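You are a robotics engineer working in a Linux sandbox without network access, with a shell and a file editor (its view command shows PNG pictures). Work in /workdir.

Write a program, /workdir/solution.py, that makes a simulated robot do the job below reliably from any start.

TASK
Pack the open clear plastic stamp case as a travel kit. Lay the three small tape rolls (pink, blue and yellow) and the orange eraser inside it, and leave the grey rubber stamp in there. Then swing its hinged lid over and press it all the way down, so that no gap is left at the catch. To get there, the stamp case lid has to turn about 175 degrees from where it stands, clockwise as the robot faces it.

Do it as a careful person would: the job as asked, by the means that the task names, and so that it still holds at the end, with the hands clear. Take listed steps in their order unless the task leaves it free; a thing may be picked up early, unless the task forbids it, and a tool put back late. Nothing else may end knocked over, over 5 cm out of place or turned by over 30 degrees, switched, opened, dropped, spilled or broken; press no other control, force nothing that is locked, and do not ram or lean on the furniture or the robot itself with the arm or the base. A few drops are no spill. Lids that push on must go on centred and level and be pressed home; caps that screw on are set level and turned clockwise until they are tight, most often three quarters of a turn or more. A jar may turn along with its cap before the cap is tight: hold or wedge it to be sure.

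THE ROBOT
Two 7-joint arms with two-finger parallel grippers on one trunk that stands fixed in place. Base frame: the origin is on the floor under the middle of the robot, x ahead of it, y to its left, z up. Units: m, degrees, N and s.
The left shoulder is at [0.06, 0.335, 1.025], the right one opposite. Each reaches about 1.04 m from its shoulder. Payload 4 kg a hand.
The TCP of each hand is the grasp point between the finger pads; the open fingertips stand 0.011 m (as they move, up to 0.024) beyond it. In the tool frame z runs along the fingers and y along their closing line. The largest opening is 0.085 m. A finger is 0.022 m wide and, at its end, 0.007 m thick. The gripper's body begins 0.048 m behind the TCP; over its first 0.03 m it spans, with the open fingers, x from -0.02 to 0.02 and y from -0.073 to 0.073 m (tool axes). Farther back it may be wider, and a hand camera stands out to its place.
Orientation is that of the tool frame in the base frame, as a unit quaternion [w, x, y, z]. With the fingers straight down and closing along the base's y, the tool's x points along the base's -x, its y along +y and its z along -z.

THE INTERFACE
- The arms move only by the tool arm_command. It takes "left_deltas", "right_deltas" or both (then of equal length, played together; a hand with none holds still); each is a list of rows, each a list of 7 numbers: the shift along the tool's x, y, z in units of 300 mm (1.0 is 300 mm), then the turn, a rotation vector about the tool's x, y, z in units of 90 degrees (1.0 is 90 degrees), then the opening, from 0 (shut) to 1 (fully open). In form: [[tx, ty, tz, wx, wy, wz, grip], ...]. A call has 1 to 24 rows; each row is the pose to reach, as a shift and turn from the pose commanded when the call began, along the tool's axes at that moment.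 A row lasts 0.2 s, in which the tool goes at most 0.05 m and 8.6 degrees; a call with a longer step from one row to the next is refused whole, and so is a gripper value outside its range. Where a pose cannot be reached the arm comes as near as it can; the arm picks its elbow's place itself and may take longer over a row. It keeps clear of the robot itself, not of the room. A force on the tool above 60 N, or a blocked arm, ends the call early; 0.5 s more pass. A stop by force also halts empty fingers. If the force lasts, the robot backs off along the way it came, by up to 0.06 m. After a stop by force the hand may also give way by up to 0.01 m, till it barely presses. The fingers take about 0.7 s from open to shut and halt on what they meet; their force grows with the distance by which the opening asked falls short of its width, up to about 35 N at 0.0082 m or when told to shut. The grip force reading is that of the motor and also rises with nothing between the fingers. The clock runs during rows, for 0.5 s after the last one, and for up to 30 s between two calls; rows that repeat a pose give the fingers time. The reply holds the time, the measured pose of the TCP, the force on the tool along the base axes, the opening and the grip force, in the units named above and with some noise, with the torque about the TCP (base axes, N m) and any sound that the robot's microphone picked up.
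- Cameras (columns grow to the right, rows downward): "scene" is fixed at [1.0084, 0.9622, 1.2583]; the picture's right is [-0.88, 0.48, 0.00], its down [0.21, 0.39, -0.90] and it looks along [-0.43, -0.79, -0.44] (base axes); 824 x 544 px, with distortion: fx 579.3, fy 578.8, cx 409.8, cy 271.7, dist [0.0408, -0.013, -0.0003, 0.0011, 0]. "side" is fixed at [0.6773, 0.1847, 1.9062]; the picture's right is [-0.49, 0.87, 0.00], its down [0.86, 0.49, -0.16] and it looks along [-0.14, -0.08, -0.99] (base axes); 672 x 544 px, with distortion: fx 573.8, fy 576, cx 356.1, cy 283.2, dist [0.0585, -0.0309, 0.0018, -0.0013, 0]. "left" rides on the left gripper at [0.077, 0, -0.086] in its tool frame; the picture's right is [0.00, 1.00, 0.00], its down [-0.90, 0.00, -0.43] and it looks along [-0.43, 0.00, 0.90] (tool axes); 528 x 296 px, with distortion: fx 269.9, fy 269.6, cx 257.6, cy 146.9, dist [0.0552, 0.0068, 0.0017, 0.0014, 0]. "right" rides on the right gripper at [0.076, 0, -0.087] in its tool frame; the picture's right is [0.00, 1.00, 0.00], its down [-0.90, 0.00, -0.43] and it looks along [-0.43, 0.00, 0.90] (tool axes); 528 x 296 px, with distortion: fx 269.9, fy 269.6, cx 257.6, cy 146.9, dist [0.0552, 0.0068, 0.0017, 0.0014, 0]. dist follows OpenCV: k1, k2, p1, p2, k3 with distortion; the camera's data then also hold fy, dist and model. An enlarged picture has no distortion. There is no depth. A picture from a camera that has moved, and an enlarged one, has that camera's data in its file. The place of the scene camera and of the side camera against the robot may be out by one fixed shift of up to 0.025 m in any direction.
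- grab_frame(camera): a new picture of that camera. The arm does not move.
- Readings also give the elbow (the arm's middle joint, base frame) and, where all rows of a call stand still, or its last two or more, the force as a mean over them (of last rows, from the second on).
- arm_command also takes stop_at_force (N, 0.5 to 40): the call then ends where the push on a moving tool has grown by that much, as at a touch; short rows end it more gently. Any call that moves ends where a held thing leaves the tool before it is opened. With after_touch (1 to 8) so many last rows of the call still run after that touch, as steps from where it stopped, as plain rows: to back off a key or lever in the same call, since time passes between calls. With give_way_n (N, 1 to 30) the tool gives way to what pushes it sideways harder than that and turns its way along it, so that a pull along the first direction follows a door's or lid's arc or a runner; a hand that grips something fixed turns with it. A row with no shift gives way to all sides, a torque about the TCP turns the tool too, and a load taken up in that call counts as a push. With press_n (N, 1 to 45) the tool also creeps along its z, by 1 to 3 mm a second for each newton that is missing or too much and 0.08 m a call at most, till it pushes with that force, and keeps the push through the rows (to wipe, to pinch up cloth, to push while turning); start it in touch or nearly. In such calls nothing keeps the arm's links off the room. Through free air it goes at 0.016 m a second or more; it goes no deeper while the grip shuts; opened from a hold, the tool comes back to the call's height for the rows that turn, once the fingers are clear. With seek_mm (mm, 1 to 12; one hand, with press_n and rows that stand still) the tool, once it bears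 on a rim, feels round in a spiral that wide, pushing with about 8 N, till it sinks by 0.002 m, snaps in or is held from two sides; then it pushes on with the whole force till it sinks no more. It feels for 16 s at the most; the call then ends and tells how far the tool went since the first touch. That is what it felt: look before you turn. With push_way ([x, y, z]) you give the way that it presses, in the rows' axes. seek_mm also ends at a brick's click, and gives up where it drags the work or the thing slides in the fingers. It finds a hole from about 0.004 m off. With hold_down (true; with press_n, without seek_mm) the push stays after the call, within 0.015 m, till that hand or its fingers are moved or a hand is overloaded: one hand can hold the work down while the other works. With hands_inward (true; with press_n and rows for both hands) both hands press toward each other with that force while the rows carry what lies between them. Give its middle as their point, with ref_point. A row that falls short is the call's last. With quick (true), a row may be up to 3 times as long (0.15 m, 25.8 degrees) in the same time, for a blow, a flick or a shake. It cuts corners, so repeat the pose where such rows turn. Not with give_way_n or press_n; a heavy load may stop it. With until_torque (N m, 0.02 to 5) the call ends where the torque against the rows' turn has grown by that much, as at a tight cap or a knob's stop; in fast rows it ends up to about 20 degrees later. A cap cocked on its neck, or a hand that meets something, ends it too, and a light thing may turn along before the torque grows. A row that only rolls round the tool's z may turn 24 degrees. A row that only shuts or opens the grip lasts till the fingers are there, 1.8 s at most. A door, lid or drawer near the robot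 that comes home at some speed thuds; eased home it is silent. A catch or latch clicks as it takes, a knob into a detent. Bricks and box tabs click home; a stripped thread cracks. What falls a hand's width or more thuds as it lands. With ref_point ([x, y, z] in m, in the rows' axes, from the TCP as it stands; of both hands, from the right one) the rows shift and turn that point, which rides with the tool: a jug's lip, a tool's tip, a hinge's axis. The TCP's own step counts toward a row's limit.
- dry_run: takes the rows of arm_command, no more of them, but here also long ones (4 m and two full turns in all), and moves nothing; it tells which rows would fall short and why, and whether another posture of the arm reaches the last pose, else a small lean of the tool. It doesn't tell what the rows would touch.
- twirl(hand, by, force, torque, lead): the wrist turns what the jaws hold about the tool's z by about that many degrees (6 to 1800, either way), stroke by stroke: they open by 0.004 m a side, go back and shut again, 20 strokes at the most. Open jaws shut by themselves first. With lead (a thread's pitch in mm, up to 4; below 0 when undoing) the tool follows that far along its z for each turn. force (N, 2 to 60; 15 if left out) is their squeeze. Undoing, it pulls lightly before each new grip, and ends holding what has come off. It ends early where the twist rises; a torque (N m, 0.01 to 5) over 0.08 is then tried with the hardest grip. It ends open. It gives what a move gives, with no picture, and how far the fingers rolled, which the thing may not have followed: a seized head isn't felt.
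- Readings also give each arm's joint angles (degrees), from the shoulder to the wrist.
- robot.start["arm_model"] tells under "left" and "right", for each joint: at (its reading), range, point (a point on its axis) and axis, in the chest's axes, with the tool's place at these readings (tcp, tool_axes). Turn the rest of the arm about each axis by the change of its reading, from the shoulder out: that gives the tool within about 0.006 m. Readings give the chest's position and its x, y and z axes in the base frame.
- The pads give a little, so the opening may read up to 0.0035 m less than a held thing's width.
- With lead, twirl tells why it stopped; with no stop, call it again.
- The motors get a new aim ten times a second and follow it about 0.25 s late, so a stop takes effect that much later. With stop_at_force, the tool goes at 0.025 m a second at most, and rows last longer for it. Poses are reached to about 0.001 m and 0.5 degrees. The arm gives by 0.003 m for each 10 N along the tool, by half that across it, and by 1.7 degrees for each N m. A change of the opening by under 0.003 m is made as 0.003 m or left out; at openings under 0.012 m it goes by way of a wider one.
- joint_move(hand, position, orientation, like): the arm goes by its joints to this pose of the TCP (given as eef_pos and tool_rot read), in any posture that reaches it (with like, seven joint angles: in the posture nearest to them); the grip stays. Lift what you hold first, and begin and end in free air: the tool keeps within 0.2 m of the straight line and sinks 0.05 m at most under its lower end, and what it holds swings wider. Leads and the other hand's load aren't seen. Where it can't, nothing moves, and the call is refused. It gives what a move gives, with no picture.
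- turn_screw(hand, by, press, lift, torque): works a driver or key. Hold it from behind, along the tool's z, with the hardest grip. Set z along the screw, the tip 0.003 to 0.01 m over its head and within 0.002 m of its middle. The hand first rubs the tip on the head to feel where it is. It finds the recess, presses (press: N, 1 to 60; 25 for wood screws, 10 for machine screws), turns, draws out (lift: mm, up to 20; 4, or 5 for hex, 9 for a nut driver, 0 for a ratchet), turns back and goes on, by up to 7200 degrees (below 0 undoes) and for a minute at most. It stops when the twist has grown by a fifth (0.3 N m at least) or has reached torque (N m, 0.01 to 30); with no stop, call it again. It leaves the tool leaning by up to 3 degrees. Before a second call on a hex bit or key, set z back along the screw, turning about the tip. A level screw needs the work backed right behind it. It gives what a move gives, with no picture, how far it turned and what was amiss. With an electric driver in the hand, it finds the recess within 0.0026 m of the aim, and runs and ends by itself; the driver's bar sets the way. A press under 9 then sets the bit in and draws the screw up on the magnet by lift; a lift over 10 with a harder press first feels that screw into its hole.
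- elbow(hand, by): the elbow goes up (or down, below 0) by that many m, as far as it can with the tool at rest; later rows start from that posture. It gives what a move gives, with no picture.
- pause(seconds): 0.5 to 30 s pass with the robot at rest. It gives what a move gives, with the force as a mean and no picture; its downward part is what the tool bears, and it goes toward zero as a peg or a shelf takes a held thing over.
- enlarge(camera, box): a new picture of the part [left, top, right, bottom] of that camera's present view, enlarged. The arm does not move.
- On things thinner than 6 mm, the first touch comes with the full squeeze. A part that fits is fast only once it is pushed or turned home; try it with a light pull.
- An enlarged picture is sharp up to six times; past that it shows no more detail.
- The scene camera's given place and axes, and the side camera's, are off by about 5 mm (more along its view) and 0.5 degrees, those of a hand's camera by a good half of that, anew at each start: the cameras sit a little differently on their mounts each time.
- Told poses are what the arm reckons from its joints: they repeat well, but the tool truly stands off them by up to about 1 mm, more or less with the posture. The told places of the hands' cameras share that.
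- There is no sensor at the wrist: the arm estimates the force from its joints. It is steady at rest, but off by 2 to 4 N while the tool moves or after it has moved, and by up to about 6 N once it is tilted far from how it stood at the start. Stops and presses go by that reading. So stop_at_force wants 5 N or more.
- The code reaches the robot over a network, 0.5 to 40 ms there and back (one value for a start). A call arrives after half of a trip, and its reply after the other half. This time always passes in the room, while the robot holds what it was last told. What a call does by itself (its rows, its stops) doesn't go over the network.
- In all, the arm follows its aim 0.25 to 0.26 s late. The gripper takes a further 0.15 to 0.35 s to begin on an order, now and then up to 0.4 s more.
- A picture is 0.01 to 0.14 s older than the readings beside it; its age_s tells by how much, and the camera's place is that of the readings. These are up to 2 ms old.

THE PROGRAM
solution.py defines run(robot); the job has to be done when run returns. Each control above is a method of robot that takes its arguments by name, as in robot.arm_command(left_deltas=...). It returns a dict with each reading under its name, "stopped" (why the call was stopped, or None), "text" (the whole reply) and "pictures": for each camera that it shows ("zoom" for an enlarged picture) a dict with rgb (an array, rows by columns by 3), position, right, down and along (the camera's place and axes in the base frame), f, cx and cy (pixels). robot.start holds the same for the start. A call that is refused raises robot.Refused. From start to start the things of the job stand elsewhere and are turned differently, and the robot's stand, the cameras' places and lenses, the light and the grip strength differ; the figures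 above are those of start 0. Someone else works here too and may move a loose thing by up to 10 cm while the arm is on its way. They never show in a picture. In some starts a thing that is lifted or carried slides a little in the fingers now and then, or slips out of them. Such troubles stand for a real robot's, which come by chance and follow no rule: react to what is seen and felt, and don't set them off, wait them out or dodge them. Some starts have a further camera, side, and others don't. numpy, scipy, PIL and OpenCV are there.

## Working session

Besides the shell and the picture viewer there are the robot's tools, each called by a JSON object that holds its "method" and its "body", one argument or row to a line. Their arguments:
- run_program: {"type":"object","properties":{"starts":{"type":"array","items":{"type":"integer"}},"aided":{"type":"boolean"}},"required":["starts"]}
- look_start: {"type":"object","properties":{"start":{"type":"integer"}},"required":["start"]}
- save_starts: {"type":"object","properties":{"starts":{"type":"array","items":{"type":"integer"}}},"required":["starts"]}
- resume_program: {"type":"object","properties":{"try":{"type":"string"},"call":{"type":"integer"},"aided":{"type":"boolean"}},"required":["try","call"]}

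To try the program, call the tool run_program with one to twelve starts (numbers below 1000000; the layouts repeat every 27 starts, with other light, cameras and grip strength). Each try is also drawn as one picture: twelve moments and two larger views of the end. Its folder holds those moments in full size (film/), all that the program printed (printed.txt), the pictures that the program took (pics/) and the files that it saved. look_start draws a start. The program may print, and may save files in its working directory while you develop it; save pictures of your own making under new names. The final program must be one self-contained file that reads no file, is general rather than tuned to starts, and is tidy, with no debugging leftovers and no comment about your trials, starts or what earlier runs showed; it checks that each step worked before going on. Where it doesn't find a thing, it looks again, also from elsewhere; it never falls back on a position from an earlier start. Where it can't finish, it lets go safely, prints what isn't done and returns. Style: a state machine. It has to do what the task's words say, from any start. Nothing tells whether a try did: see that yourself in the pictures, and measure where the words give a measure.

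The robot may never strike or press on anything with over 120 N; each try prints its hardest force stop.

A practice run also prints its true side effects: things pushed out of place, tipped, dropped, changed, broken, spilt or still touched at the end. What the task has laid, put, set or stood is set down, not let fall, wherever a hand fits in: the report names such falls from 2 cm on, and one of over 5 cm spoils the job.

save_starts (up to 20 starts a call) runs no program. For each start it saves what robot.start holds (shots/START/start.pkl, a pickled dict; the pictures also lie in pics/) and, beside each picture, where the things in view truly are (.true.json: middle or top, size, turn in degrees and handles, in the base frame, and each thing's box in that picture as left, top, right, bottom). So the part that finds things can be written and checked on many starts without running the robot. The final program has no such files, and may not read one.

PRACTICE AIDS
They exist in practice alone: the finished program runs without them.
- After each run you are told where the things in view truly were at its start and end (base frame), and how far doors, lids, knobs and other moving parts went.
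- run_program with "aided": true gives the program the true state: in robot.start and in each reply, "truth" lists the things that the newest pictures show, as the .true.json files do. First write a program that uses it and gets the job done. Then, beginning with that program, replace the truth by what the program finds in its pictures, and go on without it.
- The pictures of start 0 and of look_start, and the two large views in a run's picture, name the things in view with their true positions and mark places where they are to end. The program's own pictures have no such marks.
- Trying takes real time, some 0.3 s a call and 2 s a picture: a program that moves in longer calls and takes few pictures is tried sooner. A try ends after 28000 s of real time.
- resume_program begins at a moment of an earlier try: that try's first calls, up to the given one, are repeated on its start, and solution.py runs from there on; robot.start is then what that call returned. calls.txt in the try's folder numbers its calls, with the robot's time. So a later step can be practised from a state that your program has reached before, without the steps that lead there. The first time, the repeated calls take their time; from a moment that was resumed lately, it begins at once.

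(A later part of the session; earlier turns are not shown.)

```bash
cd /workdir && cat src/40_pickplan.py src/43_caseplan.py src/45_lidplan.py; cat dev/x_log.py dev/log.sh dev/pic1.py
```

```text
# ---------------------------------------------------------------- planning to move one thing into the tray

TIP_CLEARANCE = 0.003                     # between the fingertips and what the gripped thing stands on
SQUEEZE, RELEASE = 0.010, 0.014           # opening asked below the thing's width to hold it, and above it to let go
CARRY_HEIGHT = 0.038                      # of the thing's foot over the desk: clears the rim even if the thing slides
HOVER = 0.12                              # joint moves begin and end this far above the work
TILTS = deg([0, 12, 24, 36, 48, 60])


@dataclass(frozen=True)
class Grip:
    """A way to hold a thing. The tilt is the same at picking and at placing, so the thing stays level."""
    tilt: float
    width: float
    twist: float = 0.0                    # the thing's yaw less the tool's azimuth
    offset: float = 0.0                   # how far behind the thing's middle the pads take it

    def pose(self, foot, azimuth, gap=None):
        axes = tool_axes(azimuth, self.tilt)
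        behind = self.offset + np.interp(self.tilt, deg([0, 25, 60]), [PAD_HALF_WIDTH, 0.006, -0.003])
        lowest_corner = foot - behind * heading(azimuth) + TIP_CLEARANCE * UP
        return Pose(lowest_corner - axes @ [-PAD_HALF_WIDTH, 0, tip_length(self.width)], axes, gap)

    def holds(self, gap):
        return self.width - SQUEEZE + 0.003 < gap < self.width + 0.003

    def low_points(self, azimuth, *gaps):
        """The hand's points, from the thing's foot, that are low enough to meet anything of the job."""
        pose = self.pose(np.zeros(3), azimuth)
        points = np.vstack([pose.to_base(hand_points(gap)) for gap in gaps])
        return points[points[:, 2] < 0.06]


@dataclass
class Pick:
    """How one arm takes a thing from above, and how much room its fingers have."""
    arm: Arm
    thing: Thing
    grip: Grip
    azimuth: float
    opening: float
    room: float
    cost: float

    def way_out(self, scene):
        """The shortest free shift along the desk after which the thing and the fingers can rise past the lid."""
        case, hand = scene.case, self.thing.at + self.grip.low_points(self.azimuth, self.grip.width)
        points = np.vstack([self.thing.skin(), hand[hand[:, 2] < case.lid_height(hand)]]) + 0.004 * UP
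        if case.bears(self.thing):
            return np.zeros(3)
        ways = []
        for outward in (-case.axes[:, 0], case.axes[:, 1], -case.axes[:, 1]):
            shifts = np.arange(0, 0.3, 0.004)[:, None] * outward
            last = np.argmax(case.depth_under_lid(points + shifts[:, None]).max(axis=1) < -0.012)
            room = scene.distance(points + shifts[:last + 1, None], lid=False).min(axis=1)
            ways.append((last + 100 * (room.min() < min(room[0], 0.004) - 0.001), shifts[last]))
        return min(ways, key=lambda way: way[0])[1]

    def resembles(self, other):
        return (isinstance(other, Pick) and np.linalg.norm(self.thing.at - other.thing.at) < 0.008
                and self.grip == other.grip and abs(wrap(self.azimuth - other.azimuth)) < deg(25))

    def poses(self):
        """Hover, ready and grasp pose."""
        grasp = self.grip.pose(self.thing.at, self.azimuth, self.opening)
        return grasp.shifted(HOVER * UP), grasp.shifted(0.03 * UP), grasp


@dataclass
class Slot:
    """Where in the tray a held thing goes, and the tool's azimuth there."""
    thing: Thing
    azimuth: float
    cost: float


class Scene:
    """What stands in the way of the hand: the case and the other things."""

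    def __init__(self, case, others):
        self.case, self.others = case, others

    def distance(self, points, lid=True):
        distances = [self.case.wall_distance(points)] + [other.distance(points) for other in self.others]
        return np.minimum.reduce(distances + [self.case.lid_distance(points)] if lid else distances)


def crowding(clearance):
    return (np.maximum(0.014 - clearance, 0) / 0.004) ** 2 + (np.maximum(0.005 - clearance, 0) / 0.001) ** 2


def awkwardness(arm, grip, at, azimuth):
    """Cost of holding the tool there: far or cramped reach, a turned wrist, reaching across the body."""
    fingers = tool_axes(azimuth, grip.tilt)[:, 2]
    low, high = arm.stretch(at, fingers), arm.stretch(at + HOVER * UP, fingers)
    far, near = np.maximum(low, high), np.minimum(low, high)
    turned = wrap(azimuth - arm.azimuth(np.reshape(at, (-1, 3)).mean(axis=0))) / deg(75)
    return (np.where((far > 0.715) | (near < 0.27), np.inf, 0) + (np.maximum(far - 0.63, 0) / 0.04) ** 2
            + (np.maximum(0.36 - near, 0) / 0.05) ** 2 + turned ** 2 * (1 + grip.tilt / deg(40))
            + (np.maximum(-arm.outward * at[..., 1], 0) / 0.25) ** 2)


def grips(thing, case):
    """Grips and azimuths for a thing: a roll from any side, the eraser by its flanks or by its ends."""
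    if thing.round:
        return list(product([Grip(tilt, 2 * ROLL_RADIUS) for tilt in TILTS], case.yaw + deg(np.arange(0, 360, 15))))
    holds = [(ERASER_WIDTH, 0.0, offset) for offset in (0, -0.01, 0.01, -0.02, 0.02)] + [(ERASER_LENGTH, np.pi / 2, 0)]
    return [(Grip(tilt, width, twist, offset), thing.yaw - twist + half_turn)
            for tilt in TILTS for half_turn in (0, np.pi) for width, twist, offset in holds]


def finger_room(thing, hand, scene):
    """The room round the hand's points as they come down on a thing.

    The fingertips must clear everything. Higher up a finger may just brush the lid's edge, which gives way.
    """
    case, points = scene.case, thing.at + hand
    room = scene.distance(points, lid=False).min()
    if case.bears(thing):
        return room
    beside_lid = np.where(points[:, 2] < case.lid_height(points) + 0.008, -case.depth_under_lid(points), 1.0)
    return min(room, beside_lid[hand[:, 2] < 0.02].min(), 0.5 * beside_lid.min() + 0.007)


def picks(arms, thing, scene):
    """The ways to take a thing, the best first."""
    found = []
    for (grip, azimuth), arm in product(grips(thing, scene.case), arms):
        reach = awkwardness(arm, grip, grip.pose(thing.at, azimuth).at, azimuth)
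        if reach > 25:
            continue
        options = []
        for spare in (0.036, 0.022, 0.013):
            opening = min(grip.width + spare, FULL_GAP)
            room = finger_room(thing, grip.low_points(azimuth, opening, grip.width), scene)
            cost = (reach + crowding(room) + ((0.036 - opening + grip.width) / 0.011) ** 2
                    + (grip.tilt / deg(30)) ** 2 + abs(grip.offset) / 0.006)
            options.append(Pick(arm, thing, grip, azimuth, opening, room, cost))
            if room > 0.014:
                break
        found.append(min(options, key=lambda pick: pick.cost))
    return sorted(found, key=lambda pick: pick.cost)


def slots(arm, thing, grip, scene):
    """For each azimuth of the tool, the best free place in the tray. Corners come first, to save room."""
    own = np.array(list(product(np.linspace(-0.056, 0.056, 15), np.linspace(-0.064, 0.064, 17), [CASE_FLOOR])))
    feet, found = scene.case.to_base(own), []
    central = 4 * (1 - np.abs(own[:, 0]) / 0.056) + 4 * (1 - np.abs(own[:, 1]) / 0.064)
    for azimuth in scene.case.yaw + deg(np.arange(0, 360, 22.5)):
        pose = grip.pose(np.zeros(3), azimuth)
        reach = awkwardness(arm, grip, feet + pose.at, azimuth)
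        if reach.min() > 12:
            continue
        placed = Thing(thing.name, np.zeros(3), azimuth + grip.twist)
        hand = grip.low_points(azimuth, grip.width + RELEASE)
        room = np.minimum(scene.distance(feet[:, None] + hand).min(axis=1),
                          scene.distance(feet[:, None] + placed.skin()[::2]).min(axis=1) - 0.002)
        cost = crowding(room) + reach + central
        found.append(Slot(replace(placed, at=feet[cost.argmin()]), azimuth, cost.min()))
    return found


def transfers(options, scene, count=10):
    """The best pairs of a pick and a slot."""
    known, found = {}, []
    for pick in options:
        if len(found) >= count and pick.cost > found[0][0] - min(slot.cost for _, _, slot in found) + 2:
            break
        key = pick.arm, pick.grip
        if key not in known:
            known[key] = slots(pick.arm, pick.thing, pick.grip, scene)
        costs = [slot.cost + (wrap(slot.azimuth - pick.azimuth) / deg(100)) ** 2 for slot in known[key]]
        if costs:
            found.append((pick.cost + min(costs), pick, known[key][int(np.argmin(costs))]))
            found.sort(key=lambda entry: entry[0])
    return [(pick, slot) for _, pick, slot in found[:count]]


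def carry_path(pick, slot, scene):
    """Poses from above the pick to just above the slot, rising no more than is needed to clear everything."""
    grip, start = pick.grip, pick.thing.at + pick.way_out(scene)
    ahead = pick.arm.azimuth(start)
    turn = wrap(slot.azimuth - ahead) - wrap(pick.azimuth - ahead)
    count = int(max(np.linalg.norm(slot.thing.at - start) / 0.02, abs(turn) / deg(6))) + 2
    feet, azimuths = np.linspace(start, slot.thing.at, count), pick.azimuth + np.linspace(0, turn, count)
    feet[:, 2] = scene.case.at[2] + CARRY_HEIGHT
    for foot, azimuth in zip(feet, azimuths):
        held = Thing(pick.thing.name, np.zeros(3), azimuth + grip.twist)
        points = np.vstack([held.skin(), grip.low_points(azimuth, grip.width)])
        while scene.distance(foot + points).min() < 0.014:
            foot[2] += 0.002
    feet[:, 2] = ndimage.maximum_filter1d(feet[:, 2], 3)
    return [grip.pose(foot, azimuth) for foot, azimuth in zip(feet, azimuths)]


# ---------------------------------------------------------------- planning to move the case out of the way

WALL_OPENING, CASE_LIFT = 0.03, 0.015     # to straddle a wall; and the lift that takes the tray over a mat's edge
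ELBOW_ROOM = 0.035                        # round a thing, for the fingers to take it from any side


def stages(start, end, count):
    """The case on its way from one place to another."""
    turn = wrap(end.yaw - start.yaw)
    return [Case(start.at + t * (end.at - start.at), start.yaw + t * turn) for t in np.linspace(0, 1, count)]


def place_aside(case, thing, others, view):
    """The smallest turn and shift of the case that leaves room round a thing and disturbs nothing else."""
    outline = [(u * CASE_U, v * CASE_V, 0) for u, v in product((-1, 1), np.linspace(-1, 1, 5))]
    lid_edge = [(-CASE_U - along, v * CASE_V, 0) for along in (LID_LENGTH / 2, LID_LENGTH) for v in (-1, 0, 1)]
    shifts = [np.zeros(3)] + [length * heading(case.yaw + angle)
                              for length in (0.015, 0.03) for angle in deg(np.arange(0, 360, 45))]
    skin = thing.skin()
    on_desk = np.vstack([skin] + [other.skin() for other in others if case.depth_in_tray(other.at) < 0])

    def lack_of_room(aside, points):
        return max(ELBOW_ROOM - aside.room_beside(points), 0)

    def cost(aside):
        way = stages(case, aside, 9)[1:]
        rubbing = max(stage.depth_in_tray(on_desk).max() for stage in way) + CASE_WALL + 0.003
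        swept = np.vstack([stage.to_base(outline + lid_edge) for stage in way])
        return (abs(aside.yaw - case.yaw) / deg(25) + np.linalg.norm(aside.at - case.at) / 0.02
                + lack_of_room(aside, skin) / 0.002 + lack_of_room(aside, on_desk) / 0.03
                + max(rubbing, 0) / 0.004 + (10 * view.cluttered(swept) if view else 0))

    return min((Case(case.at + shift, case.yaw + turn) for shift in shifts for turn in deg(np.arange(-80, 81, 5))),
               key=cost)


@dataclass
class Slide:
    """A way to move the case by one of its walls."""
    arm: Arm
    grip: Grip
    spot: np.ndarray                      # the foot of the wall between the fingers, in the case's axes
    along: float                          # the tool's azimuth less the case's yaw
    cost: float = 0.0

    def pose(self, case, lift=0.0, gap=None):
        return self.grip.pose(case.to_base(self.spot) + lift * UP, case.yaw + self.along, gap)

    def resembles(self, other):
        return isinstance(other, Slide) and np.linalg.norm(self.spot - other.spot) < 0.06


def slides(arms, scene, goal):
    """The ways to bring the case to a goal, the best first."""
    case, found = scene.case, []
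    walls = [((_U, v, CASE_FLOOR), np.pi / 2) for v in np.linspace(-0.07, 0.07, 11)]
    walls += [((u, side * _V, CASE_FLOOR), 0.0) for u in np.linspace(-0.05, 0.062, 9) for side in (-1, 1)]
    for (spot, along), half_turn, tilt in product(walls, (0, np.pi), TILTS[:5]):
        slide = Slide(None, Grip(tilt, CASE_WALL), np.array(spot), along + half_turn)
        hand = case.to_base(spot) + slide.grip.low_points(case.yaw + slide.along, WALL_OPENING)
        cost = crowding(scene.distance(hand).min()) + (tilt / deg(30)) ** 2 + (spot[0] + CASE_U) / 0.06
        for arm in arms:
            reach = max(awkwardness(arm, slide.grip, slide.pose(end).at, end.yaw + slide.along) for end in (case, goal))
            if reach < 25:
                found.append(replace(slide, arm=arm, cost=cost + reach))
    return sorted(found, key=lambda slide: slide.cost)


# ---------------------------------------------------------------- planning the lid's swing

@dataclass
class Swing:
    """A way to carry the lid over with one of its side edges lying loosely between the fingers.

    The hinge is free and the case is light, so the fingers follow the edge's own arc: the lid rests on
    the outer finger up to the top and on the inner finger from there down. Along the arc the fingers
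    have a skew (within the lid's plane, toward the hinge) and a slope (out of that plane).
    """
    arm: Arm
    case: Case
    side: int
    radius: float
    skew: np.ndarray = None
    slope: np.ndarray = None
    cost: float = 0.0

    ANGLES = deg(np.linspace(175, 5, 18))
    END_SLOPE = deg(31)
    WIDE, NARROW = 0.052, 0.024

    def frames(self, angles, skew, slope):
        """TCP places, finger directions, closing lines and gaps at these lid angles."""
        sin, cos = np.sin(angles)[:, None], np.cos(angles)[:, None]
        u, v, _ = self.case.axes.T
        along, outer = cos * u + sin * UP, cos * UP - sin * u
        inward = -self.side * np.cos(skew)[:, None] * v - np.sin(skew)[:, None] * along
        fingers = np.cos(slope)[:, None] * inward + np.sin(slope)[:, None] * outer
        closing = np.cos(slope)[:, None] * outer - np.sin(slope)[:, None] * inward
        gap = np.interp(angles, deg([40, 70, 110, 140]), [self.WIDE, self.NARROW, self.NARROW, self.WIDE])
        across = np.interp(angles, deg([80, 100]), [-1, 1]) * (gap / 2 - 0.001)
        depth = 0.025 - 0.007 * np.abs(np.sin(skew))
        edge = self.case.lid_frame().at + self.radius * along + self.side * CASE_V * v
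        at = edge - across[:, None] * closing - (tip_length(gap) - depth)[:, None] * fingers
        return at, fingers, closing, gap

    def fit(self):
        """Choose skew and slope so that the wrist stays in easy reach and well above the desk."""
        count = len(self.ANGLES)
        usual = -self.END_SLOPE * np.cos(self.ANGLES)
        ends = np.interp(np.arange(count), [0, 2, count - 3, count - 1], [1, 0, 0, 1])

        def strain(values):
            skew, slope = values[:count], values[count:]
            at, fingers, _, _ = self.frames(self.ANGLES, skew, slope)
            wrist, stretch = at - self.arm.hand_length * fingers, self.arm.stretch(at, fingers)
            return np.concatenate([
                skew / deg(60), ends * skew / deg(35), np.maximum(np.abs(skew) - deg(45), 0) / deg(5),
                (slope - usual) / deg(25), ends * (slope - usual) / deg(0.7),
                np.diff(skew) / deg(14), np.diff(slope - usual) / deg(8),
                np.maximum(stretch - 0.67, 0) / 0.025, np.maximum(stretch - 0.705, 0) / 0.003,
                np.maximum(0.36 - stretch, 0) / 0.03, np.maximum(0.30 - wrist[:, 0], 0) / 0.03,
                np.maximum(-0.05 - self.arm.outward * wrist[:, 1], 0) / 0.1,
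                np.maximum(self.case.at[2] + 0.17 - wrist[:, 2], 0) / 0.02])

        best = optimize.least_squares(strain, np.concatenate([np.zeros(count), usual]), ftol=1e-3, max_nfev=25)
        self.skew, self.slope, self.cost = best.x[:count], best.x[count:], best.cost
        return self

    def arc(self):
        """Poses from under the open lid to just above the rim."""
        angles = deg(np.arange(175, 4, -2.5))
        skew, slope = (np.interp(-angles, -self.ANGLES, values) for values in (self.skew, self.slope))
        poses = []
        for angle, at, fingers, closing, gap in zip(angles, *self.frames(angles, skew, slope)):
            closing = closing * np.sign(np.cross(closing, fingers) @ self.case.lid_frame(angle).axes[:, 0])
            pose = Pose(at, np.column_stack([np.cross(closing, fingers), closing, fingers]), gap)
            if angle < deg(30) and self.lowest(pose) < CASE_RIM + 0.004:
                poses.append(pose.shifted(UP * (CASE_RIM + 0.004 - self.lowest(pose))))
                break
            poses.append(pose)
        return [poses[0].shifted(UP * (0.006 - self.lowest(poses[0])))] + poses[1:]

    def lowest(self, pose):
        return pose.to_base(hand_points(pose.gap))[:, 2].min() - self.case.at[2]

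    def paths(self):
        """The way in under the edge, the arc, and the way out from under the lowered lid."""
        arc = self.arc()
        back = arc[0].shifted(-0.06 * arc[0].axes[:, 2])
        out = arc[-1].shifted(0.035 * self.side * self.case.axes[:, 1])
        away = out.shifted(-0.03 * out.axes[:, 2] + 0.07 * UP)
        return [back.shifted(0.10 * UP), back, arc[0]], arc[1:], [out, away]

    def resembles(self, other):
        return isinstance(other, Swing) and (self.side, self.radius) == (other.side, other.radius)

    def footprint(self):
        """Places on the desk that the lower finger passes closely over on its way in."""
        reach = product(self.radius + np.array([-0.015, 0, 0.015]), CASE_V + np.arange(-0.025, 0.03, 0.01))
        return self.case.to_base([(-CASE_U - along, self.side * out, 0.01) for along, out in reach])


def swings(arms, case, view, spoilt):
    """The ways to swing the lid, the best first; the view shows what lies under its edges."""
    found = [Swing(*choice).fit() for choice in product(arms, [case], (-1, 1), (0.08, 0.11, 0.14, 0.165))]
    for swing in found:
        swing.cost += 20 * sum(swing.resembles(other) for other in spoilt) + (0.165 - swing.radius) / 0.02
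        swing.cost += 20 * view.cluttered(swing.footprint()) if view else 0
    return sorted(found, key=lambda swing: swing.cost)


# ---- development logging
import time as _time, pickle as _pickle
class Spy:
    def __init__(s,r): s.r=r; s.start=r.start; s.Refused=r.Refused; s.last=r.start; s.n=0; s.log=open('log.txt','w'); s.lid=None; s.t=0; s.meta=[]; s.state=''
    def say(s,*a): print(*a,file=s.log,flush=True)
    def __getattr__(s,n):
        def f(**k):
            s.n+=1
            try: o=getattr(s.r,n)(**k)
            except s.Refused as e: s.say(f'   #{s.n} {n} REFUSED',str(e)[:200]); raise
            if n=='dry_run':
                if 'fall short' in o['text']: s.say(f'   #{s.n} dry',o['text'][:300])
                return o
            s.last=o; s.t=o.get('time_s',0)
            for t in o.get('truth',[]):
                if t['name']=='stamp case lid': s.lid=t
            h=k.get('hand') or k.get('camera') or ('left' if 'left_deltas' in k else 'right')
            snd=[l for l in o['text'].split('\n') if 'sound' in l.lower() or 'heard' in l.lower()]
            if n=='grab_frame':
                s.say(f'   #{s.n} picture',h); s.meta.append(dict(n=s.n,cam=h,state=s.state,name=s.job.name,desk=s.job.body.desk,truth=o.get('truth'),hands=[(a.pose.at,a.pose.axes,a.gap) for a in s.job.body.arms]))
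            elif h+'_eef_pos' in o:
                s.say(f"   #{s.n} {n[:5]} {h[0]} t{s.t:.0f} p{o[h+'_eef_pos']} g{o[h+'_finger_gap']} F{o[h+'_force']}",o.get('stopped') or '',*snd,(s.lid['now'],s.lid['pivot'],s.lid['axis'][:2]) if s.lid else '')
            return o
        return f
def _wrap(name):
    f=getattr(Job,name)
    def g(self):
        r=self.robot; r.state=name; r.say(name.upper(),self.name if name in('find_thing','pick_up') else '')
        try: return f(self)
        except Setback as e: r.say('  SETBACK',e); raise
        finally:
            if name=='gauge_desk': r.say('  desk',self.body.desk)
            if name in('take_stock','confirm','press_lid') and self.case: r.say('  case',self.case.at.round(4),round(np.degrees(self.case.yaw),1),{n[0]:((self.case.to_own(t.at)[:2]*1000).round().tolist(),round(t.match,2)) for n,t in self.things.items()},self.stamp and round(self.stamp.match,2))
            if name=='pick_up' and self.pick: p=self.pick; r.say('  pick',p.arm.hand,round(np.degrees(p.grip.tilt)),p.grip.width,p.grip.offset,'az',round(np.degrees(p.azimuth)),p.opening,round(p.room*1000),round(p.cost,1),p.thing.at.round(4),'slot',(self.case.to_own(self.slot.thing.at)[:2]*1000).round(),round(self.slot.cost,1))
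            if name=='swing_lid' and self.spoilt and isinstance(self.spoilt[-1],Swing): w=self.spoilt[-1]; r.say('  swing',w.arm.hand,w.side,w.radius,round(w.cost,1))
    setattr(Job,name,g)
for _s in State:
    if _s is not State.FINISHED: _wrap(_s.name.lower())
_sc=Job.slide_case
def _sc2(self,goal):
    self.robot.say('  slide',((goal.at-self.case.at)*1000).round(),round(np.degrees(goal.yaw-self.case.yaw))); return _sc(self,goal)
Job.slide_case=_sc2
def run(robot):
    global SPY
    t=_time.time(); SPY=robot=Spy(robot); SPY.job=Job(robot); SPY.job.run(); _pickle.dump(robot.meta,open('meta.pkl','wb')); robot.say('END',round(robot.t),'s sim',round(_time.time()-t),'s real')
#!/bin/sh
sed -n "$2p" /workdir/runs/$1/log.txt | sed 's/np.float64//g; s/, /,/g; s/stopped in row/STOP/; s/the force on the tool changed by as much as was asked[^(]*/force /' | cut -c1-200
import sys,glob,cv2,numpy as np,re
ims=[]
for a in sys.argv[1:]:
    d,ns=a.split(':'); L=[l for l in open(f'/workdir/runs/{d}/log.txt') if ' picture ' in l]; calls=[int(re.search(r'#(\d+)',l).group(1)) for l in L]
    F=[f for f in sorted(glob.glob(f'/workdir/runs/{d}/pics/*.png')) if not f.split('/')[-1].startswith('000')]
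    for n in map(int,ns.split(',')):
        k=int(np.argmin(np.abs(np.array(calls)-n))); im=cv2.resize(cv2.imread(F[k]),(528,296)); im=np.clip(im*(105/max(im.mean(),30)),0,255).astype(np.uint8)
        cv2.putText(im,f'{d} #{calls[k]} '+F[k].split('/')[-1][:-4],(3,14),0,0.5,(0,255,0)); ims.append(im)
c=min(3,len(ims))
while len(ims)%c: ims.append(np.zeros_like(ims[0]))
M=np.vstack([np.hstack(ims[i:i+c]) for i in range(0,len(ims),c)])
cv2.imwrite('/workdir/pics/m.png',cv2.resize(M,None,fx=0.8,fy=0.8,interpolation=cv2.INTER_AREA))
```

{"method": "run_program", "body": {
  "starts": [1,3,2],
  "aided": true
}}

```text
start 1: the program ran to its end; ended at 290 s after 173 calls; force stops 0; side effects: none; picture: runs/015_start1/film.png
truly, at the start (base frame, m): washi tape roll middle [0.726, -0.239, 0.767], turned 120.0 degrees; stamp case top [0.706, 0.003, 0.764], turned -162.0 degrees; washi tape roll middle [0.626, 0.399, 0.767], turned -33.0 degrees; washi tape roll middle [0.76, -0.441, 0.767], turned -15.0 degrees; eraser middle [0.618, 0.235, 0.766], turned -91.0 degrees; stamp case lid middle [0.883, 0.059, 0.789], turned to 175.0 degrees (shut 0.0, open 175.0)
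truly, at the end (base frame, m): washi tape roll middle [0.675, -0.056, 0.771], turned 119.0 degrees; stamp case top [0.707, -0.003, 0.764], turned -165.0 degrees; washi tape roll middle [0.658, 0.029, 0.771], turned -27.0 degrees; washi tape roll middle [0.763, -0.03, 0.771], turned -34.0 degrees; eraser middle [0.711, 0.012, 0.77], turned -77.0 degrees; stamp case lid middle [0.706, -0.004, 0.781], turned to -0.0 degrees (shut 0.0, open 175.0)
truly, parts that move: stamp case lid turns from 0 (shut) to 175 (open) degrees: 175 at the start, -0 to 175 on the way, -0 at the end; journal front pages turns from 0 (shut) to 183 (open) degrees: 180.8 at the start, 180.8 to 180.8 on the way, 180.8 at the end; written journal page turns from 0 (shut) to 181 (open) degrees: -0 at the start, -0 to -0 on the way, -0 at the end; pink clip jaw turns from 0 (shut) to 34 (open) degrees: 11.9 at the start, 11.9 to 11.9 on the way, 11.9 at the end; heat tool switch slides from 0 (shut) to 12 (open) mm: 0 at the start, 0 to 0 on the way, 0 at the end; blank journal page turns from 0 (shut) to 181 (open) degrees: -0 at the start, -0 to -0 on the way, -0 at the end
drop eraser ('rim', -0.01)
CARRY: drop ('rim', -0.01)
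PICK_UP: the eraser has been moved
drop blue roll ('on', 0.004)
CARRY: drop ('on', 0.004)
drop yellow roll ('lid', 0.08)
CARRY: drop ('lid', 0.08)
Done: the case is packed and shut.

start 3: the program ran to its end; ended at 237 s after 169 calls; force stops 0; side effects: eraser was not pressed home; eraser was let fall 3 cm into its place; picture: runs/015_start3/film.png
truly, at the start (base frame, m): washi tape roll middle [0.663, -0.155, 0.767], turned -114.0 degrees; stamp case top [0.699, 0.139, 0.764], turned 7.0 degrees; washi tape roll middle [0.649, 0.447, 0.767], turned 91.0 degrees; washi tape roll middle [0.706, -0.408, 0.767], turned 42.0 degrees; eraser middle [0.778, 0.458, 0.766], turned 15.0 degrees; stamp case lid middle [0.515, 0.117, 0.789], turned to 175.0 degrees (shut 0.0, open 175.0)
truly, at the end (base frame, m): washi tape roll middle [0.585, 0.084, 0.792], turned -85.0 degrees; stamp case top [0.701, 0.138, 0.764], turned 7.0 degrees; washi tape roll middle [0.65, 0.172, 0.771], turned 68.0 degrees; washi tape roll middle [0.75, 0.104, 0.771], turned 65.0 degrees; eraser middle [0.722, 0.222, 0.775], turned 6.0 degrees; stamp case lid middle [0.517, 0.117, 0.789], turned to 175.0 degrees (shut 0.0, open 175.0)
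truly, parts that move: stamp case lid turns from 0 (shut) to 175 (open) degrees: 175 at the start, 175 to 175 on the way, 175 at the end; journal front pages turns from 0 (shut) to 183 (open) degrees: 180.8 at the start, 180.8 to 180.8 on the way, 180.8 at the end; pink clip jaw turns from 0 (shut) to 34 (open) degrees: 11.9 at the start, 11.9 to 11.9 on the way, 11.9 at the end; written journal page turns from 0 (shut) to 181 (open) degrees: -0 at the start, -0 to -0 on the way, -0 at the end
drop pink roll ('lid', 0.03)
CARRY: drop ('lid', 0.03)
PICK_UP: the pink roll is no longer there
PICK_UP: the pink roll is no longer there
PICK_UP: the pink roll is no longer there
PICK_UP: the pink roll is no longer there
drop eraser ('rim', -0.004)
CARRY: drop ('rim', -0.004)
PICK_UP: the pink roll is no longer there
PICK_UP: the pink roll is no longer there
Not done: the pink roll is not in the case; the lid is not pressed shut

start 2: the program ran to its end; ended at 464 s after 288 calls; force stops 0; side effects: stamp case was pushed out of place; picture: runs/015_start2/film.png
truly, at the start (base frame, m): washi tape roll middle [0.691, -0.288, 0.767], turned 41.0 degrees; stamp case top [0.668, 0.096, 0.764], turned -176.0 degrees; washi tape roll middle [0.68, 0.391, 0.767], turned 0.0 degrees; washi tape roll middle [0.707, -0.139, 0.767], turned 177.0 degrees; eraser middle [0.588, 0.298, 0.766], turned -157.0 degrees; stamp case lid middle [0.853, 0.11, 0.789], turned to 175.0 degrees (shut 0.0, open 175.0)
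truly, at the end (base frame, m): washi tape roll middle [0.737, 0.084, 0.771], turned -155.0 degrees; stamp case top [0.671, 0.077, 0.764], turned -34.0 degrees; washi tape roll middle [0.656, 0.137, 0.771], turned 56.0 degrees; washi tape roll middle [0.568, 0.231, 0.796], turned -59.0 degrees; eraser middle [0.678, 0.016, 0.77], turned -56.0 degrees; stamp case lid middle [0.516, 0.18, 0.789], turned to 175.0 degrees (shut 0.0, open 175.0)
truly, parts that move: stamp case lid turns from 0 (shut) to 175 (open) degrees: 175 at the start, 175 to 175 on the way, 175 at the end; journal front pages turns from 0 (shut) to 183 (open) degrees: 180.8 at the start, 180.8 to 180.8 on the way, 180.8 at the end; pink clip jaw turns from 0 (shut) to 34 (open) degrees: 11.9 at the start, 11.9 to 11.9 on the way, 11.9 at the end; written journal page turns from 0 (shut) to 181 (open) degrees: -0 at the start, -0 to -0 on the way, -0 at the end; blue paint flip lid turns from 0 (shut) to 150 (open) degrees: -0 at the start, -0 to -0 on the way, -0 at the end
drop yellow roll ('end', -0.014)
CARRY: drop ('end', -0.014)
PICK_UP: the fingers did not get hold of the yellow roll
drop blue roll ('on', 0.012)
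CARRY: drop ('on', 0.012)
drop yellow roll ('rim', 0.0)
CARRY: drop ('rim', 0.0)
PICK_UP: the fingers did not get hold of the yellow roll
drop yellow roll ('lid', 0.13)
CARRY: drop ('lid', 0.13)
Not done: the yellow roll is not in the case; the lid is not pressed shut
```

```bash
cd /workdir && dev/log.sh 015_start3 '1,400p' | grep -v '^   #.*joint' | awk '/DROP/{f=1} f' | head -60
```

```text
sed: -e expression #1, char 7: extra characters after command
```

```bash
cd /workdir && grep -v '^   #' runs/015_start2/log.txt | cut -c1-220 | sed 's/np.float64//g'
```

```text
GLANCE 
GAUGE_DESK 
  desk 0.7593535775063637
TAKE_STOCK 
  case [0.6682 0.0936 0.7594] 184.5 {'y': ([-19.0, 241.0], (0.98)), 'b': ([-33.0, -300.0], (0.97))} 0.89
FIND_THING yellow roll
PICK_UP yellow roll
  pick right 12 0.044 0.0 az 380 0.07999999999999999 64 0.2 [ 0.7093 -0.1407  0.7594] slot [48. 40.] 2.2
  DROP ('end', -0.014)
TAKE_STOCK 
  case [0.6686 0.0929 0.7594] 184.5 {'b': ([-34.0, -300.0], (0.94)), 'y': ([81.0, 3.0], (0.95))} 0.89
FIND_THING yellow roll
PICK_UP yellow roll
  SETBACK the fingers did not get hold of the yellow roll
  pick left 0 0.044 0.0 az 274 0.07999999999999999 8 2.8 [0.5889 0.0852 0.7774] slot [ 48. -40.] 2.1
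TAKE_STOCK 
  case [0.6684 0.0933 0.7594] 184.5 {'b': ([-33.0, -300.0], (0.98)), 'y': ([75.0, 1.0], (0.96))} 0.88
FIND_THING eraser
PICK_UP eraser
  pick left 0 0.022 0 az 384 0.057999999999999996 59 0.1 [0.5877 0.2953 0.7594] slot [ 40. -48.] 2.1
CARRY 
SET_DOWN 
TAKE_STOCK 
  case [0.6684 0.0933 0.7594] 184.5 {'b': ([-34.0, -300.0], (0.94)), 'y': ([75.0, 1.0], (0.96)), 'e': ([41.0, -46.0], (0.9))} 0.88
FIND_THING blue roll
PICK_UP blue roll
  pick left 12 0.044 0.0 az 350 0.07999999999999999 85 0.2 [0.6772 0.3887 0.7594] slot [40. 48.] 2.3
  DROP ('on', 0.012)
TAKE_STOCK 
  case [0.6686 0.0933 0.7594] 184.6 {'y': ([75.0, 1.0], (0.96)), 'e': ([41.0, -46.0], 0.0), 'b': ([36.0, -35.0], (0.97))} 0.88
FIND_THING blue roll
PICK_UP blue roll
  pick right 24 0.044 0.0 az 440 0.07999999999999999 4 9.1 [0.6363 0.1279 0.7734] slot [-48.  40.] 2.6
CARRY 
SET_DOWN 
TAKE_STOCK 
  case [0.6686 0.0926 0.7594] 184.5 {'y': ([75.0, 1.0], (0.96)), 'e': ([41.0, -46.0], (0.91)), 'b': ([-46.0, 43.0], (0.98))} 0.88
FIND_THING yellow roll
PICK_UP yellow roll
  pick left 24 0.044 0.0 az 365 0.07999999999999999 10 2.1 [0.5979 0.0868 0.7774] slot [48. 40.] 2.1
  DROP ('rim', 0.0)
TAKE_STOCK 
  case [0.6676 0.0934 0.7594] 184.4 {'e': ([41.0, -46.0], (0.93)), 'b': ([-46.0, 43.0], (0.98))} 0.88
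FIND_THING yellow roll
PICK_UP yellow roll
  SETBACK the fingers did not get hold of the yellow roll
  pick right 12 0.044 0.0 az 364 0.07999999999999999 12 0.6 [ 0.6508 -0.0164  0.7774] slot [48. 40.] 2.2
TAKE_STOCK 
  case [0.6677 0.0932 0.7594] 184.5 {'e': ([41.0, -47.0], (0.91)), 'b': ([-46.0, 43.0], (0.98)), 'y': ([32.0, 117.0], (0.82))} 0.87
FIND_THING pink roll
PICK_UP pink roll
  pick right 12 0.044 0.0 az 365 0.07999999999999999 133 0.2 [ 0.6929 -0.2903  0.7594] slot [48. 40.] 2.2
CARRY 
SET_DOWN 
TAKE_STOCK 
  case [0.6678 0.0937 0.7594] 184.4 {'e': ([41.0, -46.0], (0.91)), 'b': ([-46.0, 43.0], (0.98)), 'y': ([34.0, 121.0], (0.84)), 'p': ([53.0, 44.0], (0.99))} 0.88
FIND_THING yellow roll
PICK_UP yellow roll
  pick left 36 0.044 0.0 az 274 0.07999999999999999 10 3.4 [ 0.6426 -0.0199  0.7774] slot [-40. -16.] 5.7
  DROP ('lid', 0.13)
TAKE_STOCK 
  case [0.6827 0.0862 0.7594] 191.3 {'e': ([41.0, -46.0], (0.91)), 'b': ([-46.0, 43.0], (0.98)), 'p': ([53.0, 44.0], (0.98))} 0.86
FIND_THING yellow roll
PICK_UP yellow roll
  pick left 36 0.044 0.0 az 274 0.07999999999999999 10 3.4 [ 0.6426 -0.0199  0.7774] slot [-203.   56.] 5.7
MAKE_ROOM 
  slide [0. 0. 0.] 35
TAKE_STOCK 
  case [0.6827 0.0848 0.7594] 226.4 {'e': ([42.0, -46.0], (0.89)), 'b': ([-46.0, 43.0], (0.98)), 'p': ([53.0, 44.0], (0.98)), 'y': ([-102.0, 160.0], (0.81))} 0.9
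FIND_THING yellow roll
PICK_UP yellow roll
  pick left 36 0.044 0.0 az 274 0.07999999999999999 10 3.4 [ 0.6426 -0.0199  0.7774] slot [-135.  162.] 5.7
MAKE_ROOM 
  slide [0. 0. 0.] 35
TAKE_STOCK 
  case [0.6848 0.0877 0.7594] 261.2 {'e': ([41.0, -46.0], (0.89)), 'b': ([-45.0, 42.0], (0.99)), 'p': ([52.0, 43.0], (0.97)), 'y': ([-95.0, 157.0], (0.8))} 0.88
FIND_THING yellow roll
PICK_UP yellow roll
  pick left 36 0.044 0.0 az 274 0.07999999999999999 10 3.4 [ 0.6426 -0.0199  0.7774] slot [-15. 208.] 5.7
MAKE_ROOM 
  slide [-12.  -9.   0.] 30
TAKE_STOCK 
  case [0.6711 0.0771 0.7594] 291.5 {'e': ([41.0, -47.0], (0.89)), 'b': ([-46.0, 43.0], (0.98)), 'p': ([53.0, 44.0], (0.98))} 0.89
FIND_THING yellow roll
PICK_UP yellow roll
  pick left 36 0.044 0.0 az 274 0.07999999999999999 10 3.4 [ 0.6426 -0.0199  0.7774] slot [ 87. 204.] 5.7
MAKE_ROOM 
  slide [0. 0. 0.] 35
TAKE_STOCK 
  case [0.6685 0.0751 0.7594] 326.5 {'e': ([41.0, -47.0], (0.89)), 'b': ([-46.0, 43.0], (0.98)), 'p': ([53.0, 44.0], (0.98)), 'y': ([-94.0, 161.0], (0.81))} 0.87
END 464 s sim 294 s real
```

```bash
cd /workdir && dev/log.sh 015_start3 '1,400' | awk '/DROP/{f=1} f' | head -40; echo; dev/log.sh 015_start2 '1,600' | awk '/DROP/{n++} n==1' | head -24;  echo;  dev/log.sh 015_start2 '1,600' | awk '/DROP/{n++} n==4' | head -24
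```

```text
  DROP ('lid',0.03)
TAKE_STOCK 
   #30 arm_c l t64 p[0.5745,0.0859,0.8899] g0.074 F[0.1,1.4,-1.5]  (175.0,[0.609,0.128,0.781],[0.12,-0.99])
   #31 joint l t67 p[0.66,0.1499,1.0118] g0.074 F[-0.3,0.6,-1.1]  (175.0,[0.609,0.128,0.781],[0.12,-0.99])
   #32 arm_c l t68 p[0.66,0.1499,1.0118] g0.0852 F[-0.3,0.6,-1.1]  (175.0,[0.609,0.128,0.781],[0.12,-0.99])
   #33 picture left
  case [0.6985 0.1384 0.7599] 6.9 {'p': ([-130.0,-42.0],(0.85))} 0.86
FIND_THING pink roll
   #34 joint l t71 p[0.5385,0.0992,0.8921] g0.0852 F[-0.9,0.2,-0.7]  (175.0,[0.609,0.128,0.781],[0.12,-0.99])
   #35 picture left
   #36 joint l t72 p[0.5108,0.025,0.891] g0.0852 F[0.3,1.3,-1.7]  (175.0,[0.609,0.128,0.781],[0.12,-0.99])
   #37 picture left
PICK_UP pink roll
   #38 joint l t77 p[0.5819,0.0838,0.9292] g0.0852 F[-0.4,-0.1,-0.4]  (175.0,[0.609,0.128,0.781],[0.12,-0.99])
   #40 arm_c l t78 p[0.5819,0.0837,0.9293] g0.08 F[-0.4,-0.1,-0.5]  (175.0,[0.609,0.128,0.781],[0.12,-0.99])
   #41 arm_c l t79 p[0.5825,0.0835,0.8396] g0.08 F[0.2,1.3,0.2]  (175.0,[0.609,0.128,0.781],[0.12,-0.99])
   #42 picture left
  SETBACK the pink roll is no longer there
  pick left 36 0.044 0.0 az 322 0.07999999999999999 77 1.8 [ 0.6604 -0.1542  0.7599] slot [-48.  40.] 2.2
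TAKE_STOCK 
   #43 arm_c l t80 p[0.5821,0.0839,0.8899] g0.08 F[-0.3,0.4,0.0]  (175.0,[0.609,0.128,0.781],[0.12,-0.99])
   #44 joint l t82 p[0.6606,0.15,1.0129] g0.08 F[0.2,0.9,-0.5]  (175.0,[0.609,0.128,0.781],[0.12,-0.99])
   #45 picture left
  case [0.6985 0.1387 0.7599] 6.9 {'p': ([-122.0,-41.0],(0.97))} 0.87
FIND_THING pink roll
   #46 joint l t84 p[0.5468,0.101,0.8921] g0.08 F[0.1,0.2,-0.4]  (175.0,[0.609,0.128,0.781],[0.12,-0.99])
   #47 picture left
   #48 joint l t86 p[0.511,0.0246,0.8914] g0.08 F[1.2,0.4,-0.9]  (175.0,[0.609,0.128,0.781],[0.12,-0.99])
   #49 picture left
PICK_UP pink roll
   #50 joint l t90 p[0.583,0.0843,0.9294] g0.08 F[0.1,-0.3,-0.1]  (175.0,[0.609,0.128,0.781],[0.12,-0.99])
   #52 arm_c l t91 p[0.583,0.0841,0.9294] g0.08 F[0.1,-0.3,-0.1]  (175.0,[0.609,0.128,0.781],[0.12,-0.99])
   #53 arm_c l t92 p[0.583,0.0839,0.8391] g0.08 F[0.3,0.7,0.9]  (175.0,[0.609,0.128,0.781],[0.12,-0.99])
   #54 picture left
  SETBACK the pink roll is no longer there
  pick left 36 0.044 0.0 az 322 0.07999999999999999 77 1.8 [ 0.6604 -0.1542  0.7599] slot [-48.  40.] 2.2
TAKE_STOCK 
   #55 arm_c l t93 p[0.583,0.0839,0.8901] g0.08 F[1.2,0.3,-0.7]  (175.0,[0.609,0.128,0.781],[0.12,-0.99])
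   #56 joint l t95 p[0.6599,0.1505,1.0128] g0.08 F[0.2,0.7,0.1]  (175.0,[0.609,0.128,0.781],[0.12,-0.99])
   #57 picture left

  DROP ('end',-0.014)
TAKE_STOCK 
   #29 arm_c r t59 p[0.5874,0.086,0.8899] g0.074 F[-2.2,-0.1,-0.7]  (175.0,[0.762,0.102,0.781],[-0.08,1.0])
   #30 joint r t62 p[0.3796,-0.4502,1.1389] g0.074 F[-1.0,1.1,-1.3]  (175.0,[0.762,0.102,0.781],[-0.08,1.0])
   #31 joint l t64 p[0.6313,0.1081,1.0104] g0.0853 F[-0.3,-0.6,1.0]  (175.0,[0.762,0.102,0.781],[-0.08,1.0])
   #32 picture left
  case [0.6686 0.0929 0.7594] 184.5 {'b': ([-34.0,-300.0],(0.94)),'y': ([81.0,3.0],(0.95))} 0.89
FIND_THING yellow roll
   #33 joint l t67 p[0.5514,0.1002,0.8951] g0.0853 F[0.6,-1.4,0.4]  (175.0,[0.762,0.102,0.781],[-0.08,1.0])
   #34 picture left
PICK_UP yellow roll
   #35 joint l t73 p[0.5906,0.084,0.9224] g0.0853 F[1.0,-0.5,1.1]  (175.0,[0.762,0.102,0.781],[-0.08,1.0])
   #37 arm_c l t74 p[0.5906,0.084,0.9224] g0.0805 F[0.9,-0.3,1.3]  (175.0,[0.762,0.102,0.781],[-0.08,1.0])
   #38 arm_c l t75 p[0.59,0.0838,0.8329] g0.0805 F[0.9,0.7,1.2]  (175.0,[0.762,0.102,0.781],[-0.08,1.0])
   #39 picture left
   #40 arm_c l t76 p[0.5895,0.0853,0.8321] g0.0805 F[1.1,0.5,0.0]  (175.0,[0.762,0.102,0.781],[-0.08,1.0])
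   #41 arm_c l t78 p[0.5889,0.0852,0.802] g0.0805 F[0.2,-0.5,0.8]  (175.0,[0.762,0.102,0.781],[-0.08,1.0])
   #42 arm_c l t79 p[0.5899,0.0844,0.8057] g0.0327 F[0.5,-0.2,6.8]  (175.0,[0.762,0.102,0.781],[-0.08,1.0])
   #43 arm_c l t81 p[0.5897,0.0845,0.806] g0.0799 F[0.4,0.3,0.8]  (175.0,[0.762,0.102,0.781],[-0.08,1.0])
   #44 arm_c l t82 p[0.5887,0.085,0.8324] g0.0799 F[-0.8,-0.5,-0.5]  (175.0,[0.762,0.102,0.781],[-0.08,1.0])
  SETBACK the fingers did not get hold of the yellow roll
  pick left 0 0.044 0.0 az 274 0.07999999999999999 8 2.8 [0.5889 0.0852 0.7774] slot [ 48. -40.] 2.1
TAKE_STOCK 
   #45 arm_c l t83 p[0.5886,0.0849,0.8902] g0.0799 F[0.7,-0.2,0.0]  (175.0,[0.762,0.102,0.781],[-0.08,1.0])

  DROP ('lid',0.13)
TAKE_STOCK 
   #179 arm_c l t289 p[0.8611,0.0687,0.8804] g0.074 F[0.6,-1.0,-0.5]  (175.0,[0.775,0.106,0.781],[-0.19,0.98])
   #180 joint l t293 p[0.6303,0.1085,1.011] g0.074 F[1.1,-1.3,-0.3]  (175.0,[0.775,0.106,0.781],[-0.19,0.98])
   #181 arm_c l t294 p[0.6303,0.1084,1.011] g0.0848 F[0.9,-1.5,-0.8]  (175.0,[0.775,0.106,0.781],[-0.19,0.98])
   #182 picture left
  case [0.6827 0.0862 0.7594] 191.3 {'e': ([41.0,-46.0],(0.91)),'b': ([-46.0,43.0],(0.98)),'p': ([53.0,44.0],(0.98))} 0.86
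FIND_THING yellow roll
   #183 joint l t297 p[0.8333,0.0895,0.8822] g0.0848 F[-0.7,0.3,0.8]  (175.0,[0.775,0.106,0.781],[-0.19,0.98])
   #184 picture left
   #185 arm_c l t298 p[0.8329,0.0897,0.8895] g0.0848 F[-0.4,0.1,-0.4]  (175.0,[0.775,0.106,0.781],[-0.19,0.98])
   #186 joint l t300 p[0.7854,-0.0092,0.8818] g0.0848 F[0.8,-1.3,-0.4]  (175.0,[0.775,0.106,0.781],[-0.19,0.98])
   #187 picture left
PICK_UP yellow roll
  pick left 36 0.044 0.0 az 274 0.07999999999999999 10 3.4 [ 0.6426 -0.0199  0.7774] slot [-203.   56.] 5.7
MAKE_ROOM 
   #188 arm_c l t302 p[0.7861,-0.0103,0.8906] g0.0848 F[0.6,-0.5,-0.8]  (175.0,[0.775,0.106,0.781],[-0.19,0.98])
   #189 joint l t305 p[0.678,0.1352,1.0986] g0.0848 F[0.9,-0.6,0.1]  (175.0,[0.775,0.106,0.781],[-0.19,0.98])
   #190 picture left
  slide [0. 0. 0.] 35
   #191 joint l t308 p[0.6442,0.1789,0.9107] g0.0848 F[1.2,-1.3,0.1]  (175.0,[0.775,0.106,0.781],[-0.19,0.98])
   #193 arm_c l t310 p[0.6441,0.179,0.9104] g0.0297 F[0.9,-1.5,0.2]  (175.0,[0.775,0.106,0.781],[-0.19,0.98])
   #194 arm_c l t311 p[0.6443,0.1789,0.8152] g0.0297 F[0.1,0.5,1.9]  (175.0,[0.775,0.106,0.781],[-0.19,0.98])
   #195 arm_c l t312 p[0.6436,0.1788,0.7899] g0.0297 F[1.2,0.2,0.5]  (175.0,[0.775,0.106,0.781],[-0.19,0.98])
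```

```bash
cd /workdir && python3 dev/pic1.py 015_start3:35,37,42 015_start2:34,39,184,187 015_start3:169
```

```text
(no output)
```

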